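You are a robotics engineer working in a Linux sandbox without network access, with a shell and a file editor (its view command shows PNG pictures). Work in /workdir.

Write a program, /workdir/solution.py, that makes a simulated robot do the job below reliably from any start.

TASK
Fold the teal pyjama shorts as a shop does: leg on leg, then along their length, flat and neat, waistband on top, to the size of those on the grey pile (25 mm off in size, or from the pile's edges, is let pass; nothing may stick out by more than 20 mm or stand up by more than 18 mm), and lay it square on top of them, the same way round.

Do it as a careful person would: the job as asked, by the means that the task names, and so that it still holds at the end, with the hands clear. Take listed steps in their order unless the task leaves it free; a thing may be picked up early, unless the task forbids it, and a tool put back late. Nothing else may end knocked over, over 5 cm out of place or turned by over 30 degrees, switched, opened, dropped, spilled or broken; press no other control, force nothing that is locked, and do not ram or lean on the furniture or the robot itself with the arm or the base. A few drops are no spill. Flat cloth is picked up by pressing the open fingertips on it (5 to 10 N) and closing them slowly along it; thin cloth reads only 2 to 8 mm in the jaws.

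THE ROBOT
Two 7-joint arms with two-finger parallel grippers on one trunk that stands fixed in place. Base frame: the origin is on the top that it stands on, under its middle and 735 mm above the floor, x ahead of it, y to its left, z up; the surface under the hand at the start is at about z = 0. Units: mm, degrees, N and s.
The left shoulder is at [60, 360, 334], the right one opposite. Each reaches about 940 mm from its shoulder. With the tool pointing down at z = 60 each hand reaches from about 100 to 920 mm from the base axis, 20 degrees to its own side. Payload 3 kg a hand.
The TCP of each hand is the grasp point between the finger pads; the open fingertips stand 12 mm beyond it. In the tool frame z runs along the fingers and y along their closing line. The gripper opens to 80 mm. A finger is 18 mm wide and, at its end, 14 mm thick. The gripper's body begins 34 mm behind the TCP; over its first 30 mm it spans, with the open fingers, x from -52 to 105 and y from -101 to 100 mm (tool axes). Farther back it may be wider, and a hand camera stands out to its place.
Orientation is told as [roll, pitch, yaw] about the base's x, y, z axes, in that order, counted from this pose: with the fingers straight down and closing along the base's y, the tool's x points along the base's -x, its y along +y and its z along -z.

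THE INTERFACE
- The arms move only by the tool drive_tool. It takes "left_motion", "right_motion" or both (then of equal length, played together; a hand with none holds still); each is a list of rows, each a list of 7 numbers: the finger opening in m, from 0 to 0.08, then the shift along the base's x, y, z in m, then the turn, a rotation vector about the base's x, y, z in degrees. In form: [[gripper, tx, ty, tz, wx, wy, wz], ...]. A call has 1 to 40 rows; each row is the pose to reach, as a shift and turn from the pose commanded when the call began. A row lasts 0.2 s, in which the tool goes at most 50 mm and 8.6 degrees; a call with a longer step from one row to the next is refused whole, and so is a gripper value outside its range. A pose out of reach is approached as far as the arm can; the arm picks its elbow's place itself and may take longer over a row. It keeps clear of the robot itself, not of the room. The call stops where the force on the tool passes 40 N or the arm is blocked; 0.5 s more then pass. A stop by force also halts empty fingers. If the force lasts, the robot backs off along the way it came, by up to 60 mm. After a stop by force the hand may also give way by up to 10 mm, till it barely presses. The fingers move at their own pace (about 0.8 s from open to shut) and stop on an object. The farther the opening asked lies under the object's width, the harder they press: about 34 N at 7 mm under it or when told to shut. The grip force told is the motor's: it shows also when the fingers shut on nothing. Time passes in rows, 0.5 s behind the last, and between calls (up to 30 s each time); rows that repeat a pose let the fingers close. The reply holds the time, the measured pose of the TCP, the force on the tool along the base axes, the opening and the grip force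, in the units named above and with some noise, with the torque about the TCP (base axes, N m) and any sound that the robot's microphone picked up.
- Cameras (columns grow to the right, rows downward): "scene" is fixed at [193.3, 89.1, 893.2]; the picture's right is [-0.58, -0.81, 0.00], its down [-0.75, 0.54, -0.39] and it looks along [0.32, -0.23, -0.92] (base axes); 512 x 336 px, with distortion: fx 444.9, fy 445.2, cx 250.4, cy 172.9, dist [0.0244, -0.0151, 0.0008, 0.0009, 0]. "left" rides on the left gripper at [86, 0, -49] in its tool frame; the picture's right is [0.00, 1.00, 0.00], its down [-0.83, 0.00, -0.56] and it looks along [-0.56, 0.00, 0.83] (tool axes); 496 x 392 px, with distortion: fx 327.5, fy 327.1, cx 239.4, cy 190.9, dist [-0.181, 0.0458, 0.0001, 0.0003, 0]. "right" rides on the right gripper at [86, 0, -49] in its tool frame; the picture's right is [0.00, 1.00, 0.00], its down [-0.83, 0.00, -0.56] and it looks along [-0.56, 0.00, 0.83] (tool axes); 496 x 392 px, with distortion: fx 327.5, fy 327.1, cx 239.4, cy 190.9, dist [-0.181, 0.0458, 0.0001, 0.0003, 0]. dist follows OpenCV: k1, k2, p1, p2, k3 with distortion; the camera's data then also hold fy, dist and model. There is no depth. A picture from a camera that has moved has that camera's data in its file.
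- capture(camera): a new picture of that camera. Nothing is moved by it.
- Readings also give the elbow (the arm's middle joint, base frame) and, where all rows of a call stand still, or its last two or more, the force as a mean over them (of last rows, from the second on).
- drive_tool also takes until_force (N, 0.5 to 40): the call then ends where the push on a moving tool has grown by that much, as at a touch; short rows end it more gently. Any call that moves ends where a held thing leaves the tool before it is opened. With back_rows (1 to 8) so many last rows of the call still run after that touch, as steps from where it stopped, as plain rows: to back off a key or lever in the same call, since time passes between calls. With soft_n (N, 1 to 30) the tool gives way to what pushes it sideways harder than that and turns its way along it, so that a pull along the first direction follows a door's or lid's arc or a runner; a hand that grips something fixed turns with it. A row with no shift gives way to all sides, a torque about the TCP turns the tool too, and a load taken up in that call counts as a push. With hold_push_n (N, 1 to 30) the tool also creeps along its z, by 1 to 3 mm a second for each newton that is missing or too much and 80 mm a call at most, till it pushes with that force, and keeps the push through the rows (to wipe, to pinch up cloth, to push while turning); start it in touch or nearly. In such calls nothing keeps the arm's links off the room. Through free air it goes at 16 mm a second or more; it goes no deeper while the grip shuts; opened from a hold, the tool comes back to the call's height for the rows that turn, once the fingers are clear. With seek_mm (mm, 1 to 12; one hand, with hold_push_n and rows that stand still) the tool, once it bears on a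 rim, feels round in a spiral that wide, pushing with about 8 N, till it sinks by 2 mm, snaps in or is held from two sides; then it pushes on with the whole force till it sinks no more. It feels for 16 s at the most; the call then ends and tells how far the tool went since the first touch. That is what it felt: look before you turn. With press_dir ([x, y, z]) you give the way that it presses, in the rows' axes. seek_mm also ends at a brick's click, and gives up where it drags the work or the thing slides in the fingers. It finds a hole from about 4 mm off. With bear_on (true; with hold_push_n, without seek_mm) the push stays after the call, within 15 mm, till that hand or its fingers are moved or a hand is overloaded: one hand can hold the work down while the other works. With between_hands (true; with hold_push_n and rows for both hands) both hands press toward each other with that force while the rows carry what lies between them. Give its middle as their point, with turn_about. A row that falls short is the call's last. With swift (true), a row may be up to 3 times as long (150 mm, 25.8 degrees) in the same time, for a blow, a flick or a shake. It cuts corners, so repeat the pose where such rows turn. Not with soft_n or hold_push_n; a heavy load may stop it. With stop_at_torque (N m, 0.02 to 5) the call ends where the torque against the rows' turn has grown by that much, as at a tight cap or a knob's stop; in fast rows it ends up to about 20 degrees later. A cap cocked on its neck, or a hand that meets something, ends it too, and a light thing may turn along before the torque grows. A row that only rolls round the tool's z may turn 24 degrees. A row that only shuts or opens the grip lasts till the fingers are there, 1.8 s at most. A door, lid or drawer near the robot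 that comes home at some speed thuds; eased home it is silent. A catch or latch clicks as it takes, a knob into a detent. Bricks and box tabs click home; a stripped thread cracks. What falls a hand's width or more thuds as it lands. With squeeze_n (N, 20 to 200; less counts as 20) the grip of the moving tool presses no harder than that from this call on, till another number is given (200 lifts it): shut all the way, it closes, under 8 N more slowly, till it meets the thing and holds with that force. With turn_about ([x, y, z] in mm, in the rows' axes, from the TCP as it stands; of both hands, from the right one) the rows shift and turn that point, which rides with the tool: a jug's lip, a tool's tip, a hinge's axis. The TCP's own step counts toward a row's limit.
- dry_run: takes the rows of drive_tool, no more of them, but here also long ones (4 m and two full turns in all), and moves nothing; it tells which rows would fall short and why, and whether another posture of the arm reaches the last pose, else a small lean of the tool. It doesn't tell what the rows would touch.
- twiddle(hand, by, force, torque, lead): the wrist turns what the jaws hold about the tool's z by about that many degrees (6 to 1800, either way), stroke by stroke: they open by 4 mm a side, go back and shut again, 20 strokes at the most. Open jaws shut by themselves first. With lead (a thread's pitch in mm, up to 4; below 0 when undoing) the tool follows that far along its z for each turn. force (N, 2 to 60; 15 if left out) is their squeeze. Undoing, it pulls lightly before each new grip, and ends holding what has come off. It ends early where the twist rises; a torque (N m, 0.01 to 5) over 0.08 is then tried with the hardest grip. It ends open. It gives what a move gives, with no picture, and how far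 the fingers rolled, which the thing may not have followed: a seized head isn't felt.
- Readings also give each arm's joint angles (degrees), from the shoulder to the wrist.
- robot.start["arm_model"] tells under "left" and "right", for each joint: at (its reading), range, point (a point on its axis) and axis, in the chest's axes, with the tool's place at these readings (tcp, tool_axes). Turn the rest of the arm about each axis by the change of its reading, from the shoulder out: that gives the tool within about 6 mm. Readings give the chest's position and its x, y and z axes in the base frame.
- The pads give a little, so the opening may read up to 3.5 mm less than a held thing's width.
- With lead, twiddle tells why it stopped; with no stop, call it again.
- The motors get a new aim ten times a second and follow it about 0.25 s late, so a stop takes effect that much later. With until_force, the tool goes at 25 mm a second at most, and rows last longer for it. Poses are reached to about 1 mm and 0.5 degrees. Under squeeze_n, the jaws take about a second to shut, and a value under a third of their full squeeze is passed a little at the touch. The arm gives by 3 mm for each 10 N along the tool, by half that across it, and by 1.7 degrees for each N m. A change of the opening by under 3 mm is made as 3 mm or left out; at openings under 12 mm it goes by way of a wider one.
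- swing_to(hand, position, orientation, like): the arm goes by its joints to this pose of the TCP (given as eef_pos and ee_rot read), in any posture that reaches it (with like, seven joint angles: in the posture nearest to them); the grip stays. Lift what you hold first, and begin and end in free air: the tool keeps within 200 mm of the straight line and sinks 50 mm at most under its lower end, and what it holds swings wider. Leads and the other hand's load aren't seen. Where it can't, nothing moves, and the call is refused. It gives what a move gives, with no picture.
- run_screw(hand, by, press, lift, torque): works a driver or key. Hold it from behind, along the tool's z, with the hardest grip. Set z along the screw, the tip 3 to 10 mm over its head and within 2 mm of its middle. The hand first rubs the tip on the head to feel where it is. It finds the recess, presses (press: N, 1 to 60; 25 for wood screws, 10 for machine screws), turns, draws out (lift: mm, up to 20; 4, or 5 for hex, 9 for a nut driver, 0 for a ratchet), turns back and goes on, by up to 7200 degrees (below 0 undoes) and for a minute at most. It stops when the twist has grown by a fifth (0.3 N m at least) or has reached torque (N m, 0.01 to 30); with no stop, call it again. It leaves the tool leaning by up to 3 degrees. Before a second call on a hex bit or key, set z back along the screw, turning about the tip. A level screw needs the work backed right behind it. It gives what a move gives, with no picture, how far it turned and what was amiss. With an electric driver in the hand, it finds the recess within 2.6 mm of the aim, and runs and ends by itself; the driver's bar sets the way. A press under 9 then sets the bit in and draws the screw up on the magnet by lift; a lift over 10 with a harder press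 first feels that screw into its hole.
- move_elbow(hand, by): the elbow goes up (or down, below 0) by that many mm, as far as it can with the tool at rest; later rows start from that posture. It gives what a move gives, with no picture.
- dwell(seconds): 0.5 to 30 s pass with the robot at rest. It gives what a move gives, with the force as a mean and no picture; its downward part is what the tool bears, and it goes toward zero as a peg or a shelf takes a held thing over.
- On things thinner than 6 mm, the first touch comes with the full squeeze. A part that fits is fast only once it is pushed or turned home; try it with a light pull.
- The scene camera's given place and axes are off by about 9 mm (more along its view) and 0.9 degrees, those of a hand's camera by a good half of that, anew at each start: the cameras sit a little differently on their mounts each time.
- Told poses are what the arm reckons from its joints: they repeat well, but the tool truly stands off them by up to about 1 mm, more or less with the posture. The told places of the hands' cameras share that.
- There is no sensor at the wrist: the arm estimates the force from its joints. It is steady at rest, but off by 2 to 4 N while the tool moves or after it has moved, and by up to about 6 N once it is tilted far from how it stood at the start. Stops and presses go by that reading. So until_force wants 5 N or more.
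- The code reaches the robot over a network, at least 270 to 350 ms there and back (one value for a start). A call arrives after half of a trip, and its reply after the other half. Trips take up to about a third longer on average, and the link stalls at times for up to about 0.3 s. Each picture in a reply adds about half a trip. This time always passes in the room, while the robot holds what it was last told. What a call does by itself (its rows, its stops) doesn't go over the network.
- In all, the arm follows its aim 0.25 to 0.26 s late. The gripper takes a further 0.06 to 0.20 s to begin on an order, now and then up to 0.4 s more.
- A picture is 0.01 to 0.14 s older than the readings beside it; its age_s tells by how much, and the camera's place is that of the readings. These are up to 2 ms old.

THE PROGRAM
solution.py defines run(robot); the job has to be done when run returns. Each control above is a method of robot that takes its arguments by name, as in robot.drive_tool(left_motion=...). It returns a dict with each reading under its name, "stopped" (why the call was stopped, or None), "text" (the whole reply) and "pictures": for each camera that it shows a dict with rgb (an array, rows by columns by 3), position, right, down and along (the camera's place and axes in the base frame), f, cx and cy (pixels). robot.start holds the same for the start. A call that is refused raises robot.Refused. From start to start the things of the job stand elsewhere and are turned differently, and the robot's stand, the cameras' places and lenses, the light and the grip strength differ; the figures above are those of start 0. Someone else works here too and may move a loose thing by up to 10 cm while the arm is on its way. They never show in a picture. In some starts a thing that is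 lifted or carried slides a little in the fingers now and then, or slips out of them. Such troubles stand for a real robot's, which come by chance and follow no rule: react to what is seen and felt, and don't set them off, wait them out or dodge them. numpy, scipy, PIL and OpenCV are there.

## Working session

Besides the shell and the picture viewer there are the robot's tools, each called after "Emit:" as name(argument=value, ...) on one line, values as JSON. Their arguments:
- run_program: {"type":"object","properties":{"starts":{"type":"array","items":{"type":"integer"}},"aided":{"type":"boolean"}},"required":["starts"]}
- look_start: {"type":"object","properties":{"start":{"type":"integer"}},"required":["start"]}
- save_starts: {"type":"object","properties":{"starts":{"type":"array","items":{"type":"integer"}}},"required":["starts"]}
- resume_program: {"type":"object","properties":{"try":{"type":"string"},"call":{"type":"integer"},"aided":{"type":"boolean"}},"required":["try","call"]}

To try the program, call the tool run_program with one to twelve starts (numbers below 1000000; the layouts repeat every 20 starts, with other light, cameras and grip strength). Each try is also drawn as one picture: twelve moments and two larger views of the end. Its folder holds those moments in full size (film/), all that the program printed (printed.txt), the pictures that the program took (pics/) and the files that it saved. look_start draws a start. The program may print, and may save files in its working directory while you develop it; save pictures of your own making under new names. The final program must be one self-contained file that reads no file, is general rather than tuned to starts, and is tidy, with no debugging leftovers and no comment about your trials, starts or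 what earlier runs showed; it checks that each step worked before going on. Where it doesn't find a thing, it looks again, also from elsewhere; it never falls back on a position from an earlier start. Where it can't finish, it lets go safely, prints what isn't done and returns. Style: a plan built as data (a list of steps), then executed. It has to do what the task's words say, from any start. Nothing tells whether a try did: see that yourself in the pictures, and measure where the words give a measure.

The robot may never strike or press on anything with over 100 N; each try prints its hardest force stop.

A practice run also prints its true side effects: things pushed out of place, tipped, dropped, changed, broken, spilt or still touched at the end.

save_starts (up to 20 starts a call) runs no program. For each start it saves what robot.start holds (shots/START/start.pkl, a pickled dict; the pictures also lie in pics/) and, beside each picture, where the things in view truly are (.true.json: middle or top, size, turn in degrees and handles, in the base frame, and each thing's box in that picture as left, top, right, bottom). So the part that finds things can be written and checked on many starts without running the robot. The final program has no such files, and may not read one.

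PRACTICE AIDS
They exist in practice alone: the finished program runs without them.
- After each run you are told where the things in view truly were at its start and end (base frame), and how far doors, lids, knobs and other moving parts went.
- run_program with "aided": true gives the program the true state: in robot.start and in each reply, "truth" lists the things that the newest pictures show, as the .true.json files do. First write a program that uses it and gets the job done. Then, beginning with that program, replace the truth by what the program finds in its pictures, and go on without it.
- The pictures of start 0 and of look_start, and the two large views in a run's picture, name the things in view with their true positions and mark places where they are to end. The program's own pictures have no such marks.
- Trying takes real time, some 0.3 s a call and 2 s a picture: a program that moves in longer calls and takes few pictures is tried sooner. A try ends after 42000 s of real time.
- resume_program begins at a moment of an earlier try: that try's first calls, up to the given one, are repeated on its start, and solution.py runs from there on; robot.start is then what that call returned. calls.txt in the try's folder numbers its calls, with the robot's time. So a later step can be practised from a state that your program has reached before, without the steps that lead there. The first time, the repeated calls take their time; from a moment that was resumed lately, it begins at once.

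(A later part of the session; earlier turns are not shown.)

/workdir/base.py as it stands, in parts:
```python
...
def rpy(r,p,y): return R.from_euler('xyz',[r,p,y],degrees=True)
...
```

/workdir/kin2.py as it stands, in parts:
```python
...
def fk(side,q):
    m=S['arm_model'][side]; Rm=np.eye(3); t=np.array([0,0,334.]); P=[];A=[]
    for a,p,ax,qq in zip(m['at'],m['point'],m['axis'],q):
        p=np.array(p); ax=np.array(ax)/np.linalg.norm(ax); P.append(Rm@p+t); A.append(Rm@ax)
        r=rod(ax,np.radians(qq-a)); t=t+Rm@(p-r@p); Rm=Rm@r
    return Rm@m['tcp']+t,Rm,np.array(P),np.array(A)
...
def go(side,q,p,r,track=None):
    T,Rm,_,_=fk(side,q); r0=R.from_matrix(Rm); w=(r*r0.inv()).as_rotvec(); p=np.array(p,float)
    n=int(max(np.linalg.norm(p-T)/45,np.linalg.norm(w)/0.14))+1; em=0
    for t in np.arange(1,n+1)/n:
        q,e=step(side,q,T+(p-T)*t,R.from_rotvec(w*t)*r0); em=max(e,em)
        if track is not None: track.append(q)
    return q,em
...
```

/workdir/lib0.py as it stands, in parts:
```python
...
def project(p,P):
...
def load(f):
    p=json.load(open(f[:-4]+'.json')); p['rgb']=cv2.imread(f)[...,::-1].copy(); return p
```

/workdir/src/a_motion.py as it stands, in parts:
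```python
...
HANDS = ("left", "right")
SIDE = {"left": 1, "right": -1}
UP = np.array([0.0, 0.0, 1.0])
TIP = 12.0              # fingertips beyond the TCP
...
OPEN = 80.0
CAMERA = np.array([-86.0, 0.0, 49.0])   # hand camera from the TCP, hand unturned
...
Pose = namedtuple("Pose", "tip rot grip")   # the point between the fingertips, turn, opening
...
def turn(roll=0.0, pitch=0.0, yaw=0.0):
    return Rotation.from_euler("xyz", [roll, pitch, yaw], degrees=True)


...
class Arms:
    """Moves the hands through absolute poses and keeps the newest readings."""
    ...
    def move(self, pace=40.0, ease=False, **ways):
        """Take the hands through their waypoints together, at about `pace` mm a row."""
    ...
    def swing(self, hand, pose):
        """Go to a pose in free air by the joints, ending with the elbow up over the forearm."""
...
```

```bash
cd /workdir && cat lib0.py kin2.py mont.py last.sh; cat e9.py e10.py; ls runs; cat shots/0/pics/*scene*.true.json
```

```text
import pickle,json,cv2,numpy as np
def project(p,P):
    d=P-np.asarray(p['position'])
    z=d@np.asarray(p['along']); x=d@np.asarray(p['right'])/z; y=d@np.asarray(p['down'])/z
    k1,k2,p1,p2,k3=p.get('dist',[0]*5)
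    r=x*x+y*y; g=1+k1*r+k2*r*r+k3*r**3
    u=x*g+2*p1*x*y+p2*(r+2*x*x); v=y*g+p1*(r+2*y*y)+2*p2*x*y
    u=u*p['f']+p['cx']; v=v*p.get('fy',p['f'])+p['cy']
    bad=(z<=0)|(r>2)
    return np.where(bad,-99,u),np.where(bad,-99,v)
def ortho(p,z,x0=100,x1=800,y0=-500,y1=750,s=1):
    X,Y=np.meshgrid(np.arange(x1,x0,-s),np.arange(y1,y0,-s),indexing='ij')
    u,v=project(p,np.stack([X,Y,X*0+z],-1))
    return cv2.remap(p['rgb'],u.astype('f4'),v.astype('f4'),cv2.INTER_CUBIC)
def load(f):
    p=json.load(open(f[:-4]+'.json')); p['rgb']=cv2.imread(f)[...,::-1].copy(); return p
import pickle,numpy as np
from scipy.spatial.transform import Rotation as R
from base import rpy,lean,at
S=pickle.load(open('/workdir/shots/0/start.pkl','rb'))
def rod(a,t):
    K=np.array([[0,-a[2],a[1]],[a[2],0,-a[0]],[-a[1],a[0],0]]); return np.eye(3)+np.sin(t)*K+(1-np.cos(t))*K@K
def fk(side,q):
    m=S['arm_model'][side]; Rm=np.eye(3); t=np.array([0,0,334.]); P=[];A=[]
    for a,p,ax,qq in zip(m['at'],m['point'],m['axis'],q):
        p=np.array(p); ax=np.array(ax)/np.linalg.norm(ax); P.append(Rm@p+t); A.append(Rm@ax)
        r=rod(ax,np.radians(qq-a)); t=t+Rm@(p-r@p); Rm=Rm@r
    return Rm@m['tcp']+t,Rm,np.array(P),np.array(A)
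def step(side,q,p,r):
    rg=np.array(S['arm_model'][side]['range']); q=np.array(q,float)
    for i in range(40):
        T,Rm,P,A=fk(side,q); e=np.r_[(p-T)/1000,0.3*R.from_matrix(r.as_matrix()@Rm.T).as_rotvec()]
        if np.linalg.norm(e)<2e-4: break
        J=np.c_[np.cross(A,T-P)/1000,0.3*A].T
        d=J.T@np.linalg.solve(J@J.T+4e-4*np.eye(6),e); q=np.clip(q+np.degrees(d),rg[:,0],rg[:,1])
    return q,np.linalg.norm(e)*1000
def go(side,q,p,r,track=None):
    T,Rm,_,_=fk(side,q); r0=R.from_matrix(Rm); w=(r*r0.inv()).as_rotvec(); p=np.array(p,float)
    n=int(max(np.linalg.norm(p-T)/45,np.linalg.norm(w)/0.14))+1; em=0
    for t in np.arange(1,n+1)/n:
        q,e=step(side,q,T+(p-T)*t,R.from_rotvec(w*t)*r0); em=max(e,em)
        if track is not None: track.append(q)
    return q,em
if __name__=='__main__':
    q=S['left_joint angles']; I=rpy(0,0,0)
    for p,r in [([430,450,450],rpy(0,25,0)),([300,0,200],I),([245,-243,50],I),([246,-245,23],I)]:
        q,e=go('left',q,p,r); print(q.round(1),fk('left',q)[2][3].round())
    q=S['right_joint angles']
    for p,r in [([400,-150,520],rpy(0,30,0)),([660,-372,150],I),([662,-372,21],I)]:
        q,e=go('right',q,p,r); print(q.round(1),fk('right',q)[2][3].round())
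    q=S['right_joint angles']; t=rpy(35,0,0)
    for p,r in [([650,-370,21],I),([655,-70,280],I),([662,208,35],lean([1,.5],20)),([450,50,430],rpy(0,22,0)),([492,-84,150],I),([492,-27,25],rpy(14,0,0)),([493,-30,120],t),([432,-63,330],t),([318,-99,319],t),([620,-107,38],t),([500,0,350],rpy(0,22,0)),([620,-340,40],rpy(0,-20,90))]:
        q,e=go('right',q,p,r); print(p,q.round(1),fk('right',q)[2][3].round())
import sys,glob,cv2,numpy as np,os
def mont(fs,out='/workdir/pics/m.png',cols=3,w=496,h=392):
    ims=[]
    for f in fs:
        m=cv2.imread(f); s=min(w/m.shape[1],h/m.shape[0]); m=cv2.resize(m,None,fx=s,fy=s,interpolation=cv2.INTER_AREA)[:h,:w]
        c=np.zeros((h,w,3),'u1'); c[:m.shape[0],:m.shape[1]]=m
        ims.append(cv2.putText(c,f.replace('runs/','').replace('pics/','')[:-4],(3,14),0,.45,(0,255,255),1))
    while len(ims)%cols: ims.append(ims[0]*0)
    cv2.imwrite(out,np.vstack([np.hstack(ims[i:i+cols]) for i in range(0,len(ims),cols)]))
if __name__=='__main__':
    fs=[f for f in sys.argv[1:] if '/000_' not in f]
    n=len(fs)
    if n<=6: mont(fs,cols=min(n,3) if n!=4 else 2)
    elif n<=16: mont(fs,cols=4,w=372,h=294)
    else: mont(fs,cols=5,w=310,h=245)
cd /workdir; date; d=$(ls -d runs/* | tail -1); python3 mont.py $(ls $d/pics/*.png | tail -${1:-6})
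def run(robot):
    b=Bot(robot); h='left'
    o=outline(b.cap('right'),25); xf=o[abs(o[:,1]-15)<10,0].max(); print(xf)
    b.go(left=([600,150,200],rpy(0,0,-90),60),right=([600,-350,250],rpy(0,0,60),80))
    scoop(b,{'left':([xf,15],[-1,0],46,12,8.5,-90)})
    b.cap('left')
    p=tip(b,h)
    b.go(step=25,left=at(p+[-20,0,100],rpy(0,0,-90),0)); b.cap('scene'); b.cap('right')
    b.go(step=30,left=at([450,15,360],rpy(0,0,-90),0)); b.cap('scene'); b.cap('right')
    Y=rpy(0,0,7); C=np.array([507,490,32.])
    def P(u,z,a,g=0): return at(C+Y.apply([u,-158+140,z]),Y*lean([-1,0],a)*rpy(0,0,-90),g)
    b.go(step=30,left=P(-140,320,0),right=([600,0,250],rpy(0,0,90)*rpy(0,-20,0),80))
    b.go(step=20,left=P(-100,240,0))
    b.cap('right')
    b.go(step=25,left=P(10,130,15))
    b.cap('right')
    b.go(step=25,left=P(98,18,30))
    b.cap('right')
    b.go(n=3,left=P(108,24,30,30))
    b.go(n=4,left=P(160,60,20,30))
    b.cap('right')
    b.go(left=([480,480,380],rpy(0,22,0),80))
    b.cap('left')
def run(robot):
    b=Bot(robot); h='left'
    b.go(left=([600,150,200],rpy(0,0,0),30),right=([620,-340,150],rpy(0,0,90)*rpy(0,-20,0),80))
    b.go(right=([620,-340,40],rpy(0,0,90)*rpy(0,-20,0),80))
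    b.cap('right')
    pat(b,h,[(628,y,17) for y in [118,96,52,30,-14,-36,-70,-92]],rpy(0,0,0),30,55)
    b.cap('right')
    pat(b,h,[(610,-112,19),(590,-112,18),(545,-112,16),(500,-112,15),(455,-112,14),(410,-112,13),(385,-112,13)],rpy(0,0,-90),30,55)
    b.cap('right')
    pat(b,h,[(385,62,13)],rpy(0,0,-90),30,55)
    b.cap('right')
    pat(b,h,[(600,135,16),(560,130,16)],rpy(0,0,-90),30,55)
    b.cap('right')
    b.go(left=([500,0,300],rpy(0,22,0),80)); b.cap('left')
002_start0
003_start0
004_start0
005_start0
006_start0
007_start0
008_start0
009_start0
010_start0
011_start0
012_start0
013_start0
014_start0
015_start0
016_start0
017_start0
018_start0
018_start10
018_start13
018_start14
018_start16
018_start18
018_start3
018_start8
{"time_s": 0.0, "things": [{"name": "teal pyjama shorts", "centre": [464.0, -69.0, 10.0], "corners": [[708.0, 244.0, 13.0], [227.0, 135.0, 14.0], [219.0, -258.0, 18.0], [696.0, -391.0, 13.0]], "top_z": 25.0, "own_corners": [[696.0, -391.0, 13.0], [708.0, 244.0, 13.0], [227.0, 135.0, 14.0], [219.0, -258.0, 18.0]], "lies_open": 1.0, "neck": [222.0, -64.0, 9.0], "box": [43, 49, 381, 348]}, {"name": "pressing board", "centre": [462.0, -69.0, 4.0], "size": [660.0, 510.0, 7.0], "yaw": 89.0, "tilt": 0, "foot_top_z": [0.0, 7.0], "box": [36, 45, 433, 348]}, {"name": "folded grey shorts", "centre": [507.0, 490.0, 24.0], "size": [317.0, 278.0, 16.0], "yaw": 97.0, "tilt": 0, "foot_top_z": [16.0, 32.0], "box": [-18, 237, 82, 348]}, {"name": "folded grey shorts", "centre": [514.0, 488.0, 8.0], "size": [317.0, 278.0, 16.0], "yaw": 95.0, "tilt": 0, "foot_top_z": [-3.0, 18.0], "box": [4, 240, 87, 348]}]}
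```

View /workdir/start0/pics/000_scene.png

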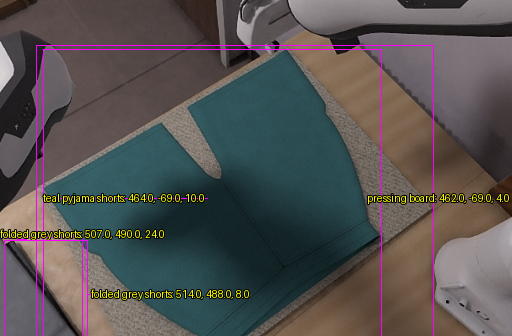

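```bash
cd /workdir && ls runs/018_start0/pics; python3 mont.py runs/018_start*/pics/00[1-9]_left.png; cat runs/018_start0/printed.txt | head -20; python3 - <<'E'
import pickle
S=pickle.load(open('shots/0/start.pkl','rb'))
print(S.keys())
for h in ('left','right'):
    print(h,S['arm_model'][h])
E
```

```text
000_left.json
000_left.png
000_right.json
000_right.png
000_scene.json
000_scene.png
002_left.json
002_left.png
2.7 [26.7, 29.0, 15.4, 55.6, 9.0, 114.2, 44.0] [248.8, 240.1, 571.9]
Traceback (most recent call last):
  File "solution.py", line 135, in run
    if v: a.move(left=camera_pose(*v))
          ~~~~~~^^^^^^^^^^^^^^^^^^^^^^
  File "solution.py", line 115, in move
    raise Failed(trouble)
<run_path>.Failed: a pose is out of reach
dict_keys(['stopped', 'text', 'clock', 'left_eef_pos', 'left_ee_rot', 'left_contact_force', 'left_moment', 'left_width', 'left_gripper_force', 'left_joint angles', 'left_elbow', 'right_eef_pos', 'right_ee_rot', 'right_contact_force', 'right_moment', 'right_width', 'right_gripper_force', 'right_joint angles', 'right_elbow', 'chest position', 'chest axes', 'pictures', 'arm_model'])
left {'at': [12.02, 17.09, 5.05, 104.27, -1.73, 58.7, 17.74], 'range': [[-164.0, 164.0], [-99.0, 99.0], [-164.0, 164.0], [6.0, 174.0], [-164.0, 164.0], [-33.0, 179.0], [-209.0, 119.0]], 'point': [[60.0, 360.0, 0.0], [60.0, 360.0, 0.0], [150.8, 340.7, 302.1], [226.1, 317.2, 277.9], [580.2, 206.5, 149.0], [580.2, 206.5, 149.0], [664.1, 179.6, 42.1]], 'axis': [[0.0, 0.0, -1.0], [0.2082, 0.9781, 0.0], [-0.2874, 0.0612, -0.9558], [0.2897, 0.9568, -0.0259], [-0.814, 0.2605, 0.5192], [0.3048, 0.9524, -0.0001], [-0.0003, 0.0002, 1.0]], 'slides': [False, False, False, False, False, False, False], 'tcp': [664.1, 179.6, -57.9], 'tool_axes': [[-1.0, 0.0, -0.0003], [0.0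, 1.0, -0.0002], [0.0003, -0.0002, -1.0]]}
right {'at': [8.98, -12.6, 5.19, 130.38, 1.28, 62.23, 13.38], 'range': [[-164.0, 164.0], [-99.0, 99.0], [-164.0, 164.0], [6.0, 174.0], [-164.0, 164.0], [-33.0, 179.0], [-209.0, 119.0]], 'point': [[60.0, -360.0, 0.0], [60.0, -360.0, 0.0], [-8.1, -370.8, 308.4], [70.0, -350.9, 326.3], [437.3, -261.2, 220.0], [437.3, -261.2, 220.0], [522.8, -240.8, 112.9]], 'axis': [[0.0, 0.0, 1.0], [-0.156, 0.9878, 0.0], [-0.2154, -0.034, 0.9759], [-0.2425, 0.97, -0.0197], [0.8601, 0.2055, -0.4669], [-0.2324, 0.9726, 0.0001], [-0.0011, -0.0001, -1.0]], 'slides': [False, False, False, False, False, False, False], 'tcp': [522.7, -240.8, 12.9], 'tool_axes': [[-1.0, -0.001, 0.0011], [-0.001, 1.0, -0.0001], [-0.0011, -0.0001, -1.0]]}
```

View /workdir/pics/m.png

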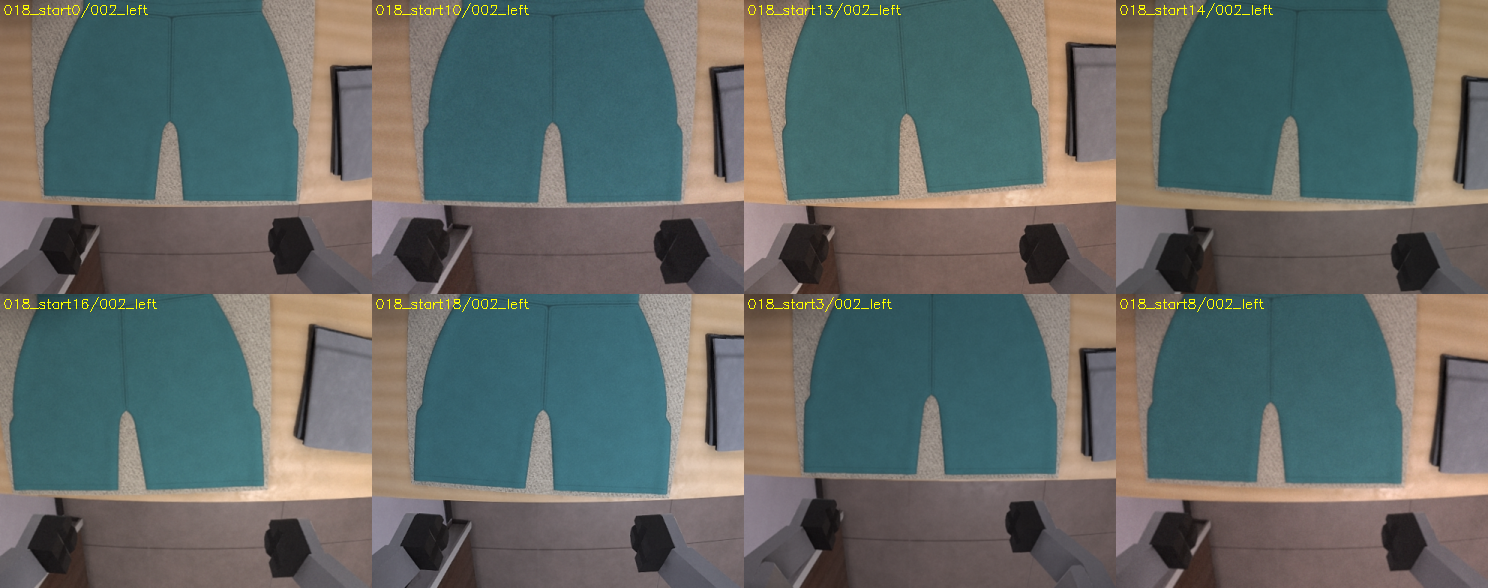

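```bash
cd /workdir && nproc && python3 - <<'E'
import pickle,json,numpy as np
from base import rpy
from lib0 import project
for n in range(20):
    S=pickle.load(open(f'shots/{n}/start.pkl','rb')); o=[]
    for h in ('left','right'):
        p=S['pictures'][h]; r=rpy(*S[h+'_ee_rot']); T=np.array(S[h+'_eef_pos'])
        c=r.inv().apply(np.array(p['position'])-T); a=r.inv().apply(p['along'])
        u,v=project(p,T+r.apply([9,40,-12]))
        o.append('%s %s cam %s ang %.0f %.0f f %.0f row %.0f'%(T.round().astype(int),np.round(S[h+'_ee_rot']).astype(int),c.round().astype(int),np.degrees(np.arctan2(a[0],-a[2])),np.degrees(a[1]),p['f'],v))
    print(n,*o)
E
```

```text
2
0 [664 180 276] [0 0 0] cam [-86   0  49] ang 34 0 f 328 row 324 [ 523 -241  347] [0 0 0] cam [-87   1  48] ang 34 0 f 328 row 326
1 [644 209 333] [0 0 0] cam [-87   0  49] ang 34 0 f 328 row 325 [ 466 -311  309] [0 0 0] cam [-87   1  48] ang 34 0 f 328 row 326
2 [640 264 348] [0 0 0] cam [-87   0  49] ang 34 0 f 328 row 324 [ 486 -267  321] [0 0 0] cam [-88   1  48] ang 34 0 f 328 row 330
3 [601 155 241] [0 0 0] cam [-84   0  45] ang 34 0 f 328 row 329 [ 639 -248  281] [0 0 0] cam [-86   1  49] ang 34 0 f 328 row 324
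4 [491 212 305] [0 0 0] cam [-86   0  49] ang 34 -0 f 328 row 323 [ 559 -215  303] [0 0 0] cam [-87   1  48] ang 34 0 f 328 row 326
5 [580 201 298] [0 0 0] cam [-86   0  49] ang 34 0 f 328 row 323 [ 446 -258  244] [0 0 0] cam [-87   1  48] ang 34 0 f 328 row 326
6 [644 217 319] [0 0 0] cam [-86   1  49] ang 34 -0 f 328 row 323 [ 484 -193  249] [0 0 0] cam [-87   1  49] ang 34 0 f 328 row 325
7 [571 224 291] [0 0 0] cam [-86   0  49] ang 34 -0 f 328 row 324 [ 513 -297  273] [0 0 0] cam [-87   1  49] ang 34 -0 f 328 row 326
8 [667 208 277] [0 0 0] cam [-86   0  49] ang 34 -0 f 328 row 323 [ 556 -344  275] [0 0 0] cam [-87   1  48] ang 34 -0 f 328 row 325
9 [584 223 250] [0 0 0] cam [-86   0  49] ang 34 -0 f 328 row 323 [ 568 -284  262] [0 0 0] cam [-87   1  48] ang 34 -0 f 328 row 325
10 [588 155 311] [0 0 0] cam [-86   0  49] ang 34 0 f 328 row 324 [ 508 -213  293] [0 0 0] cam [-87   1  48] ang 34 0 f 328 row 326
11 [563 154 286] [0 0 0] cam [-86   0  49] ang 34 0 f 328 row 324 [ 496 -272  248] [0 0 0] cam [-86   1  48] ang 34 0 f 328 row 325
12 [562 250 320] [0 0 0] cam [-86   0  49] ang 34 -0 f 328 row 324 [ 511 -228  263] [0 0 0] cam [-87   1  48] ang 34 -0 f 328 row 326
13 [610 177 293] [0 0 0] cam [-86   0  49] ang 34 0 f 328 row 324 [ 543 -371  331] [0 0 0] cam [-87   1  48] ang 34 0 f 328 row 326
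14 [614 292 285] [0 0 0] cam [-86   0  49] ang 34 0 f 328 row 324 [ 550 -271  306] [0 0 0] cam [-87   1  48] ang 34 0 f 328 row 327
15 [550 270 334] [0 0 0] cam [-87   0  49] ang 34 0 f 328 row 325 [ 526 -220  252] [0 0 0] cam [-86   1  48] ang 34 0 f 328 row 326
16 [639  78 256] [0 0 0] cam [-86   0  49] ang 34 0 f 328 row 323 [ 445 -340  316] [0 0 0] cam [-87   1  48] ang 34 0 f 328 row 325
17 [519 227 311] [0 0 0] cam [-86   0  49] ang 34 0 f 328 row 323 [ 539 -226  340] [0 0 0] cam [-86   1  48] ang 34 0 f 328 row 324
18 [579 232 308] [0 0 0] cam [-86   0  49] ang 34 0 f 328 row 323 [ 550 -330  331] [0 0 0] cam [-87   1  48] ang 34 0 f 328 row 325
19 [642 230 247] [0 0 0] cam [-86   0  49] ang 34 -0 f 328 row 324 [ 614 -331  276] [0 0 0] cam [-86   1  48] ang 34 -0 f 328 row 326
```

```bash
cd /workdir && cat > k3.py <<'E'
import pickle,json,numpy as np,sys
sys.path.insert(0,'src')
from a_motion import *
from kin2 import fk,go
def truth(n):
    import glob
    T={}
    for f in glob.glob(f'shots/{n}/pics/*.true.json'):
        for t in json.load(open(f))['things']:
            k=t['name']
            if 'grey' in k and t['centre'][2]<16: k='low'
            T[k]=t
    return T
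def camera_pose(p,yaw=0):
    rot=turn(0,24,yaw)
    return Pose(np.array(p)-rot.apply(CAMERA+TIP*UP),rot,OPEN)
def tcp(p): return p.tip+p.rot.apply(TIP*UP)
if __name__=='__main__':
  for n in (0,3,16):
    S=pickle.load(open(f'shots/{n}/start.pkl','rb')); T=truth(n); c=np.array(T['pressing board']['centre']); print(n,c)
    for h in HANDS:
        q=S[h+'_joint angles']; k=SIDE[h]
        for u,v,z,yaw in [(-110,220,470,0),(0,270,500,90),(110,220,470,180),(0,270,500,90),(-110,220,470,0)]:
            P=camera_pose(c+[u,k*v,z],-k*yaw); q,e=go(h,q,tcp(P),P.rot); J=fk(h,q)[2]
            print(h,yaw,q.round().astype(int),round(e),'elbow',J[3].round(),'wrist',J[4].round(),J[6].round())
E
python3 k3.py
```

```text
0 [462. -69.   4.]
left 0 [ 15 -13   9 121  12  94  23] 0 elbow [ 65. 345. 660.] wrist [420. 185. 616.] [451. 151. 486.]
left 90 [ 24 -10  12 116 -17  89 -52] 0 elbow [ 73. 335. 659.] wrist [393. 108. 635.] [462. 102. 516.]
left 180 [  34  -21   -6  138  -20   43 -140] 0 elbow [ 34. 388. 658.] wrist [367. 207. 556.] [473. 151. 486.]
left 90 [ 23 -10  13 116 -17  89 -52] 0 elbow [ 73. 335. 659.] wrist [392. 108. 635.] [462. 102. 516.]
left 0 [ 14 -13  10 121  12  94  22] 0 elbow [ 64. 344. 660.] wrist [420. 185. 616.] [451. 151. 486.]
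right 0 [  8 -20   1 128   4  96   8] 0 elbow [  30. -362.  659.] wrist [ 416. -302.  619.] [ 451. -289.  486.]
right 90 [ 21 -22   1 129 -22  83 -64] 0 elbow [  18. -374.  658.] wrist [ 383. -231.  629.] [ 462. -240.  516.]
right 180 [  38  -33  -26  145  -28   43 -151] 0 elbow [  -4. -455.  640.] wrist [ 359. -332.  552.] [ 473. -289.  486.]
right 90 [ 19 -22   2 129 -22  83 -64] 0 elbow [  17. -372.  658.] wrist [ 383. -231.  629.] [ 462. -240.  516.]
right 0 [  7 -20   2 128   4  96   8] 0 elbow [  29. -360.  659.] wrist [ 415. -301.  619.] [ 451. -289.  486.]
3 [414. -34.   4.]
left 0 [ 18 -23   5 131  11  94  21] 0 elbow [ 11. 368. 657.] wrist [372. 218. 617.] [403. 186. 486.]
left 90 [ 31 -21   5 126 -17  89 -52] 0 elbow [ 26. 371. 659.] wrist [345. 143. 635.] [414. 137. 516.]
left 180 [  45  -34  -18  147  -29   47 -135] 0 elbow [  1. 455. 641.] wrist [324. 248. 558.] [425. 186. 486.]
left 90 [ 30 -21   6 126 -17  89 -52] 0 elbow [ 25. 370. 659.] wrist [345. 143. 635.] [414. 137. 516.]
left 0 [ 17 -23   6 131  11  94  21] 0 elbow [ 10. 366. 657.] wrist [372. 217. 617.] [403. 186. 486.]
right 0 [  7 -27   7 134   8  97  12] 0 elbow [ -13. -358.  652.] wrist [ 368. -272.  618.] [ 403. -254.  486.]
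right 90 [ 22 -28   6 133 -19  86 -60] 0 elbow [ -11. -381.  652.] wrist [ 338. -201.  631.] [ 414. -205.  516.]
right 180 [  40  -40  -22  151  -31   48 -142] 0 elbow [ -30. -477.  625.] wrist [ 317. -308.  555.] [ 425. -254.  486.]
right 90 [ 22 -28   6 133 -19  86 -60] 0 elbow [ -12. -379.  652.] wrist [ 338. -201.  631.] [ 414. -205.  516.]
right 0 [  6 -27   8 134   9  97  11] 0 elbow [ -14. -356.  652.] wrist [ 368. -271.  618.] [ 403. -254.  486.]
16 [ 451. -169.    4.]
left 0 [ 22  -6  13 114  15  92  33] 0 elbow [ 98. 324. 656.] wrist [416.  99. 613.] [440.  51. 486.]
left 90 [ 28   0  18 103 -17  94 -43] 0 elbow [119. 300. 650.] wrist [391.  17. 640.] [451.   2. 516.]
left 180 [  30  -13    8  130  -18   45 -131] 0 elbow [ 62. 346. 660.] wrist [365. 117. 560.] [462.  51. 486.]
left 90 [ 27   0  19 103 -17  94 -43] 0 elbow [119. 300. 650.] wrist [391.  17. 640.] [451.   2. 516.]
left 0 [ 21  -6  14 114  15  92  33] 0 elbow [ 97. 324. 656.] wrist [416.  99. 613.] [440.  51. 486.]
right 0 [ -1 -23  -3 130  -2  96  -3] 0 elbow [  13. -364.  657.] wrist [ 404. -385.  619.] [ 440. -389.  486.]
right 90 [ 14 -29  -5 135 -27  80 -74] 0 elbow [ -19. -388.  650.] wrist [ 366. -318.  623.] [ 451. -340.  516.]
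right 180 [  36  -41  -36  147  -33   46 -160] 0 elbow [ -38. -490.  617.] wrist [ 343. -420.  550.] [ 462. -389.  486.]
right 90 [ 13 -29  -4 135 -26  80 -74] 0 elbow [ -20. -385.  650.] wrist [ 366. -318.  623.] [ 451. -340.  516.]
right 0 [ -2 -23  -2 130  -2  96  -3] 0 elbow [  14. -361.  657.] wrist [ 404. -384.  619.] [ 440. -389.  486.]
```

```bash
cd /workdir && sed -i 's/for u,v,z,yaw in \[.*\]:/for u,v,z,yaw in [(-110,220,470,-20),(0,270,500,65),(150,220,470,150),(0,270,500,65),(-110,220,470,0)]:/' k3.py && python3 k3.py | grep right && cat > src/dev_survey.py <<'E'
def camera_pose(p,yaw=0):
    rot=turn(0,24,yaw)
    return Pose(np.array(p,float)-rot.apply(CAMERA+TIP*UP),rot,OPEN)
def run(robot):
    a=Arms(robot); a.shoulder={h:np.array([60,360*SIDE[h],334.]) for h in HANDS}
    c=np.array([450,-70,0])
    for u,v,z,yaw in [(-110,220,470,-20),(0,270,500,65),(150,220,470,150)]:
        a.move(**{h:camera_pose(c+[u,SIDE[h]*v,z],-SIDE[h]*yaw) for h in HANDS})
        for h in HANDS: robot.capture(camera=h)
    a.move(right=camera_pose([450,-300,450],40))
    for p,yaw in [([560,470,470],-170),([490,500,500],-90),([440,470,470],0)]:
        a.move(left=camera_pose(p,yaw)); robot.capture(camera='left')
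    print(a.now['clock'],a.now['left_joint angles'],a.now['left_elbow'])
    a.swing('left',Pose(np.array([400,100,200.]),turn(0,20,0),OPEN)); print(a.now['clock'],a.now['left_joint angles'],a.now['left_elbow'])
E
cat src/a_motion.py src/dev_survey.py > solution.py
```

```text
right -20 [  4 -23  -1 131   9  94  22] 0 elbow [  15. -365.  657.] wrist [ 405. -343.  617.] [ 445. -323.  486.]
right 65 [ 16 -13   2 118 -17  91 -45] 0 elbow [  69. -355.  660.] wrist [ 442. -234.  639.] [ 504. -249.  516.]
right 150 [  24  -17   -8  133  -26   50 -119] 0 elbow [  51. -377.  660.] wrist [ 416. -264.  566.] [ 526. -239.  486.]
right 65 [ 16 -13   2 118 -17  91 -45] 0 elbow [  69. -354.  660.] wrist [ 442. -234.  639.] [ 504. -249.  516.]
right 0 [  8 -20   1 128   4  96   8] 0 elbow [  30. -363.  659.] wrist [ 416. -302.  619.] [ 451. -289.  486.]
right -20 [  3 -31   4 138  13  95  25] 0 elbow [ -32. -359.  647.] wrist [ 357. -313.  616.] [ 397. -288.  486.]
right 65 [ 18 -19   6 123 -14  93 -41] 0 elbow [  36. -359.  660.] wrist [ 397. -205.  640.] [ 456. -214.  516.]
right 150 [  29  -23   -6  138  -27   53 -113] 0 elbow [  22. -391.  657.] wrist [ 372. -237.  569.] [ 478. -204.  486.]
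right 65 [ 17 -19   6 123 -14  93 -41] 0 elbow [  36. -359.  660.] wrist [ 397. -205.  640.] [ 456. -214.  516.]
right 0 [  8 -27   6 134   8  96  12] 0 elbow [ -13. -362.  652.] wrist [ 368. -272.  618.] [ 403. -254.  486.]
right -20 [ -5 -23  -5 131   2  96  11] 0 elbow [  10. -363.  657.] wrist [ 396. -426.  619.] [ 434. -423.  486.]
right 65 [  9 -19  -2 125 -21  88 -55] 0 elbow [  38. -367.  660.] wrist [ 427. -321.  634.] [ 493. -349.  516.]
right 150 [  22  -23  -17  138  -28   47 -129] 0 elbow [  21. -401.  656.] wrist [ 399. -352.  561.] [ 515. -339.  486.]
right 65 [  9 -19  -2 125 -21  88 -55] 0 elbow [  37. -366.  660.] wrist [ 427. -321.  634.] [ 493. -349.  516.]
right 0 [ -1 -23  -2 130  -2  96  -3] 0 elbow [  13. -363.  657.] wrist [ 404. -385.  619.] [ 440. -389.  486.]
```

Emit:
run_program(starts=[0])

```text
start 0: the program ran to its end; ended at 29 s after 17 calls; force stops 0; side effects: none; picture: runs/019_start0/film.png
truly, at the start (base frame, mm): teal pyjama shorts middle [464.0, -69.0, 10.0], its own corners (two of the hem, then the upper outer ends) [[696.0, -391.0, 13.0], [708.0, 244.0, 13.0], [227.0, 135.0, 14.0], [219.0, -258.0, 18.0]], the middle of its top edge [222.0, -64.0, 9.0], 100% lying open; pressing board middle [462.0, -69.0, 4.0], turned 89.0 degrees; folded grey shorts middle [507.0, 490.0, 24.0], turned 97.0 degrees; folded grey shorts middle [514.0, 488.0, 8.0], turned 95.0 degrees
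truly, at the end (base frame, mm): teal pyjama shorts middle [464.0, -69.0, 10.0], its own corners (two of the hem, then the upper outer ends) [[696.0, -391.0, 13.0], [708.0, 244.0, 13.0], [227.0, 135.0, 14.0], [219.0, -258.0, 18.0]], the middle of its top edge [222.0, -64.0, 9.0], 100% lying open; pressing board middle [462.0, -69.0, 4.0], turned 89.0 degrees; folded grey shorts middle [507.0, 490.0, 24.0], turned 97.0 degrees; folded grey shorts middle [514.0, 488.0, 8.0], turned 95.0 degrees
26.2 [-11.6, -3.4, -0.3, 111.3, -4.6, 95.9, -11.1] [122.0, 373.0, 654.0]
29.0 [11.2, -0.6, 22.1, 136.5, 12.4, 61.5, 25.5] [126.2, 315.1, 651.1]
```

```bash
cd /workdir && sh last.sh 9
```

```text
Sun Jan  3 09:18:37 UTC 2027
```

View /workdir/pics/m.png

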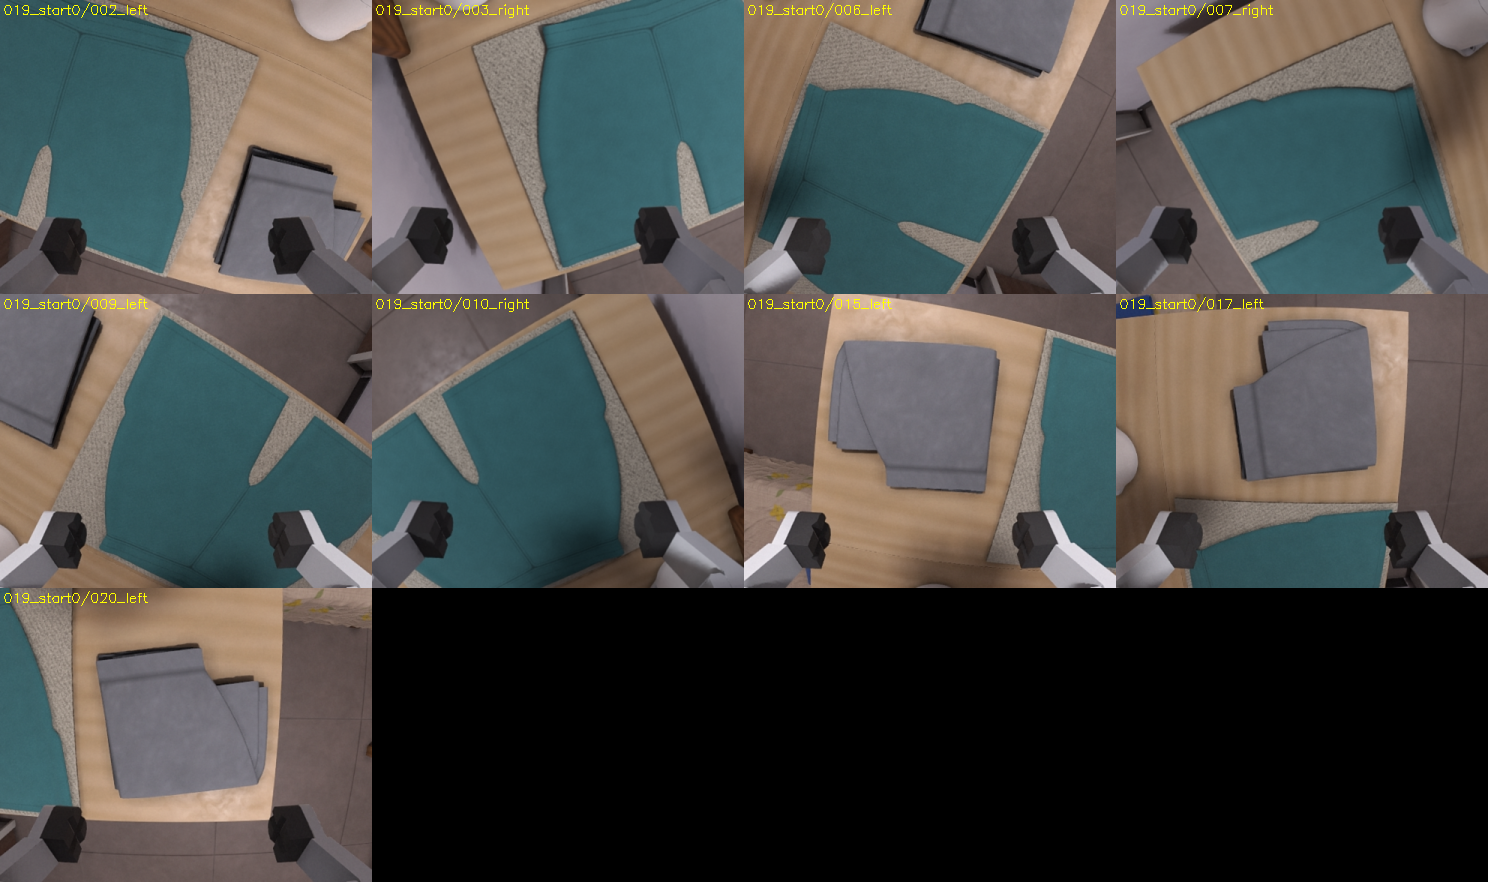

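Emit:
run_program(starts=[2,3,6,8,13,14,16,18])

```text
start 2: the program ran to its end; ended at 29 s after 17 calls; force stops 0; side effects: none; picture: runs/020_start2/film.png
truly, at the start (base frame, mm): teal pyjama shorts middle [444.0, -61.0, 10.0], its own corners (two of the hem, then the upper outer ends) [[706.0, -359.0, 13.0], [656.0, 274.0, 13.0], [188.0, 118.0, 14.0], [219.0, -274.0, 18.0]], the middle of its top edge [203.0, -80.0, 9.0], 100% lying open; pressing board middle [442.0, -61.0, 4.0], turned 94.0 degrees; folded grey shorts middle [494.0, 517.0, 24.0], turned 98.0 degrees; folded grey shorts middle [501.0, 514.0, 8.0], turned 95.0 degrees
truly, at the end (base frame, mm): teal pyjama shorts middle [444.0, -61.0, 10.0], its own corners (two of the hem, then the upper outer ends) [[706.0, -359.0, 13.0], [656.0, 274.0, 13.0], [188.0, 118.0, 14.0], [219.0, -274.0, 18.0]], the middle of its top edge [203.0, -80.0, 9.0], 100% lying open; pressing board middle [442.0, -61.0, 4.0], turned 94.0 degrees
25.6 [-13.0, -3.7, 1.2, 111.7, -4.9, 95.4, -11.3] [121.1, 371.8, 654.8]
28.4 [9.8, -0.6, 23.4, 136.4, 12.5, 61.5, 25.4] [124.9, 315.0, 651.2]

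start 3: the program ran to its end; ended at 28 s after 17 calls; force stops 0; side effects: none; picture: runs/020_start3/film.png
truly, at the start (base frame, mm): teal pyjama shorts middle [416.0, -34.0, 10.0], its own corners (two of the hem, then the upper outer ends) [[656.0, -350.0, 13.0], [652.0, 284.0, 13.0], [173.0, 163.0, 14.0], [176.0, -231.0, 18.0]], the middle of its top edge [174.0, -36.0, 9.0], 100% lying open; pressing board middle [414.0, -34.0, 4.0], turned 90.0 degrees; folded grey shorts middle [467.0, 507.0, 24.0], turned 98.0 degrees; folded grey shorts middle [473.0, 504.0, 8.0], turned 96.0 degrees
truly, at the end (base frame, mm): teal pyjama shorts middle [416.0, -34.0, 10.0], its own corners (two of the hem, then the upper outer ends) [[656.0, -350.0, 13.0], [652.0, 284.0, 13.0], [173.0, 163.0, 14.0], [176.0, -231.0, 18.0]], the middle of its top edge [174.0, -36.0, 9.0], 100% lying open; pressing board middle [414.0, -34.0, 4.0], turned 90.0 degrees; folded grey shorts middle [467.0, 507.0, 24.0], turned 98.0 degrees; folded grey shorts middle [473.0, 504.0, 8.0], turned 96.0 degrees
25.4 [-9.8, -3.5, -2.0, 111.4, -4.9, 95.7, -11.2] [122.0, 373.9, 654.1]
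28.2 [12.7, -0.5, 20.4, 136.4, 12.4, 61.7, 25.2] [126.1, 316.1, 651.0]

start 6: the program ran to its end; ended at 29 s after 17 calls; force stops 0; side effects: none; picture: runs/020_start6/film.png
truly, at the start (base frame, mm): teal pyjama shorts middle [462.0, -20.0, 10.0], its own corners (two of the hem, then the upper outer ends) [[700.0, -337.0, 13.0], [700.0, 297.0, 13.0], [220.0, 178.0, 14.0], [221.0, -215.0, 18.0]], the middle of its top edge [220.0, -20.0, 9.0], 100% lying open; pressing board middle [460.0, -20.0, 4.0], turned 90.0 degrees; folded grey shorts middle [496.0, 523.0, 24.0], turned 89.0 degrees
truly, at the end (base frame, mm): teal pyjama shorts middle [462.0, -20.0, 10.0], its own corners (two of the hem, then the upper outer ends) [[700.0, -337.0, 13.0], [700.0, 297.0, 13.0], [220.0, 178.0, 14.0], [221.0, -215.0, 18.0]], the middle of its top edge [220.0, -20.0, 9.0], 100% lying open; pressing board middle [460.0, -20.0, 4.0], turned 90.0 degrees
25.8 [-12.1, -3.5, 0.2, 111.4, -4.7, 95.8, -11.4] [122.0, 373.1, 653.8]
28.6 [10.7, -0.6, 22.5, 136.4, 12.4, 61.8, 25.3] [126.1, 315.0, 651.0]

start 8: the program ran to its end; ended at 27 s after 17 calls; force stops 0; side effects: none; picture: runs/020_start8/film.png
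truly, at the start (base frame, mm): teal pyjama shorts middle [431.0, -106.0, 10.0], its own corners (two of the hem, then the upper outer ends) [[663.0, -428.0, 13.0], [676.0, 206.0, 13.0], [194.0, 97.0, 14.0], [187.0, -296.0, 18.0]], the middle of its top edge [190.0, -102.0, 9.0], 100% lying open; folded grey shorts middle [518.0, 451.0, 24.0], turned 89.0 degrees; pressing board middle [430.0, -106.0, 4.0], turned 89.0 degrees; folded grey shorts middle [526.0, 450.0, 8.0], turned 86.0 degrees
truly, at the end (base frame, mm): teal pyjama shorts middle [431.0, -106.0, 10.0], its own corners (two of the hem, then the upper outer ends) [[663.0, -428.0, 13.0], [676.0, 206.0, 13.0], [194.0, 97.0, 14.0], [187.0, -296.0, 18.0]], the middle of its top edge [190.0, -102.0, 9.0], 100% lying open; pressing board middle [430.0, -106.0, 4.0], turned 89.0 degrees; folded grey shorts middle [518.0, 451.0, 24.0], turned 89.0 degrees; folded grey shorts middle [526.0, 450.0, 8.0], turned 86.0 degrees
24.7 [-11.9, -3.4, 0.2, 111.4, -4.9, 95.7, -11.3] [123.0, 373.2, 653.9]
27.3 [10.8, -0.7, 22.4, 136.4, 12.3, 61.8, 25.8] [124.9, 315.0, 651.1]

start 13: the program ran to its end; ended at 28 s after 17 calls; force stops 0; side effects: none; picture: runs/020_start13/film.png
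truly, at the start (base frame, mm): teal pyjama shorts middle [444.0, -90.0, 10.0], its own corners (two of the hem, then the upper outer ends) [[706.0, -388.0, 13.0], [658.0, 245.0, 13.0], [189.0, 90.0, 14.0], [219.0, -302.0, 18.0]], the middle of its top edge [203.0, -108.0, 9.0], 100% lying open; folded grey shorts middle [458.0, 459.0, 24.0], turned 95.0 degrees; folded grey shorts middle [465.0, 458.0, 8.0], turned 93.0 degrees; pressing board middle [443.0, -90.0, 4.0], turned 94.0 degrees
truly, at the end (base frame, mm): teal pyjama shorts middle [444.0, -90.0, 10.0], its own corners (two of the hem, then the upper outer ends) [[706.0, -388.0, 13.0], [658.0, 245.0, 13.0], [189.0, 90.0, 14.0], [219.0, -302.0, 18.0]], the middle of its top edge [203.0, -108.0, 9.0], 100% lying open; pressing board middle [443.0, -90.0, 4.0], turned 94.0 degrees; folded grey shorts middle [458.0, 459.0, 24.0], turned 95.0 degrees; folded grey shorts middle [465.0, 458.0, 8.0], turned 93.0 degrees
25.1 [-11.4, -3.7, -0.3, 111.8, -5.0, 95.2, -11.1] [120.0, 373.0, 655.0]
27.9 [11.2, -0.7, 22.0, 136.4, 12.6, 61.6, 25.3] [125.0, 316.0, 651.0]

start 14: the program ran to its end; ended at 28 s after 17 calls; force stops 0; side effects: none; picture: runs/020_start14/film.png
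truly, at the start (base frame, mm): teal pyjama shorts middle [443.0, -54.0, 10.0], its own corners (two of the hem, then the upper outer ends) [[661.0, -386.0, 13.0], [700.0, 248.0, 13.0], [214.0, 159.0, 14.0], [190.0, -234.0, 18.0]], the middle of its top edge [201.0, -39.0, 9.0], 100% lying open; folded grey shorts middle [532.0, 526.0, 24.0], turned 92.0 degrees; folded grey shorts middle [540.0, 527.0, 8.0], turned 90.0 degrees; pressing board middle [441.0, -54.0, 4.0], turned 86.0 degrees
truly, at the end (base frame, mm): teal pyjama shorts middle [443.0, -54.0, 10.0], its own corners (two of the hem, then the upper outer ends) [[661.0, -386.0, 13.0], [700.0, 248.0, 13.0], [214.0, 159.0, 14.0], [190.0, -234.0, 18.0]], the middle of its top edge [201.0, -39.0, 9.0], 100% lying open; pressing board middle [441.0, -54.0, 4.0], turned 86.0 degrees
24.9 [-13.6, -3.5, 1.8, 111.4, -4.8, 95.6, -11.3] [122.1, 372.0, 653.9]
27.6 [9.4, -0.7, 23.8, 136.4, 12.4, 61.7, 25.2] [125.0, 314.8, 651.0]

start 16: the program ran to its end; ended at 29 s after 17 calls; force stops 0; side effects: none; picture: runs/020_start16/film.png
truly, at the start (base frame, mm): teal pyjama shorts middle [453.0, -169.0, 10.0], its own corners (two of the hem, then the upper outer ends) [[705.0, -476.0, 13.0], [677.0, 158.0, 13.0], [203.0, 18.0, 14.0], [221.0, -375.0, 18.0]], the middle of its top edge [212.0, -180.0, 9.0], 100% lying open; pressing board middle [451.0, -169.0, 4.0], turned 93.0 degrees; folded grey shorts middle [456.0, 402.0, 24.0], turned 86.0 degrees; folded grey shorts middle [464.0, 397.0, 8.0], turned 83.0 degrees
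truly, at the end (base frame, mm): teal pyjama shorts middle [453.0, -169.0, 10.0], its own corners (two of the hem, then the upper outer ends) [[705.0, -476.0, 13.0], [677.0, 158.0, 13.0], [203.0, 18.0, 14.0], [221.0, -375.0, 18.0]], the middle of its top edge [212.0, -180.0, 9.0], 100% lying open; pressing board middle [451.0, -169.0, 4.0], turned 93.0 degrees; folded grey shorts middle [456.0, 402.0, 24.0], turned 86.0 degrees; folded grey shorts middle [464.0, 397.0, 8.0], turned 83.0 degrees
26.6 [-10.5, -3.8, -1.4, 111.8, -4.8, 95.2, -11.3] [119.9, 372.8, 654.9]
29.2 [12.1, -0.8, 21.1, 136.6, 12.5, 61.6, 25.6] [125.0, 316.2, 650.8]

start 18: the program ran to its end; ended at 28 s after 17 calls; force stops 0; side effects: none; picture: runs/020_start18/film.png
truly, at the start (base frame, mm): teal pyjama shorts middle [448.0, -61.0, 10.0], its own corners (two of the hem, then the upper outer ends) [[668.0, -391.0, 13.0], [704.0, 243.0, 13.0], [218.0, 151.0, 14.0], [197.0, -242.0, 18.0]], the middle of its top edge [207.0, -47.0, 9.0], 100% lying open; folded grey shorts middle [448.0, 497.0, 24.0], turned 95.0 degrees; folded grey shorts middle [455.0, 496.0, 8.0], turned 92.0 degrees; pressing board middle [446.0, -61.0, 4.0], turned 87.0 degrees
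truly, at the end (base frame, mm): teal pyjama shorts middle [448.0, -61.0, 10.0], its own corners (two of the hem, then the upper outer ends) [[668.0, -391.0, 13.0], [704.0, 243.0, 13.0], [218.0, 151.0, 14.0], [197.0, -242.0, 18.0]], the middle of its top edge [207.0, -47.0, 9.0], 100% lying open; pressing board middle [446.0, -61.0, 4.0], turned 87.0 degrees; folded grey shorts middle [448.0, 497.0, 24.0], turned 95.0 degrees; folded grey shorts middle [455.0, 496.0, 8.0], turned 92.0 degrees
25.5 [-12.0, -3.3, 0.1, 111.3, -4.6, 95.7, -11.3] [122.9, 373.0, 654.0]
28.2 [10.8, -0.4, 22.3, 136.2, 12.3, 62.0, 25.7] [127.0, 315.0, 651.0]
```

```bash
cd /workdir; for d in runs/020*; do ls $d/pics/*_left.png | tail -2; done | xargs python3 mont.py
```

```text
(no output)
```

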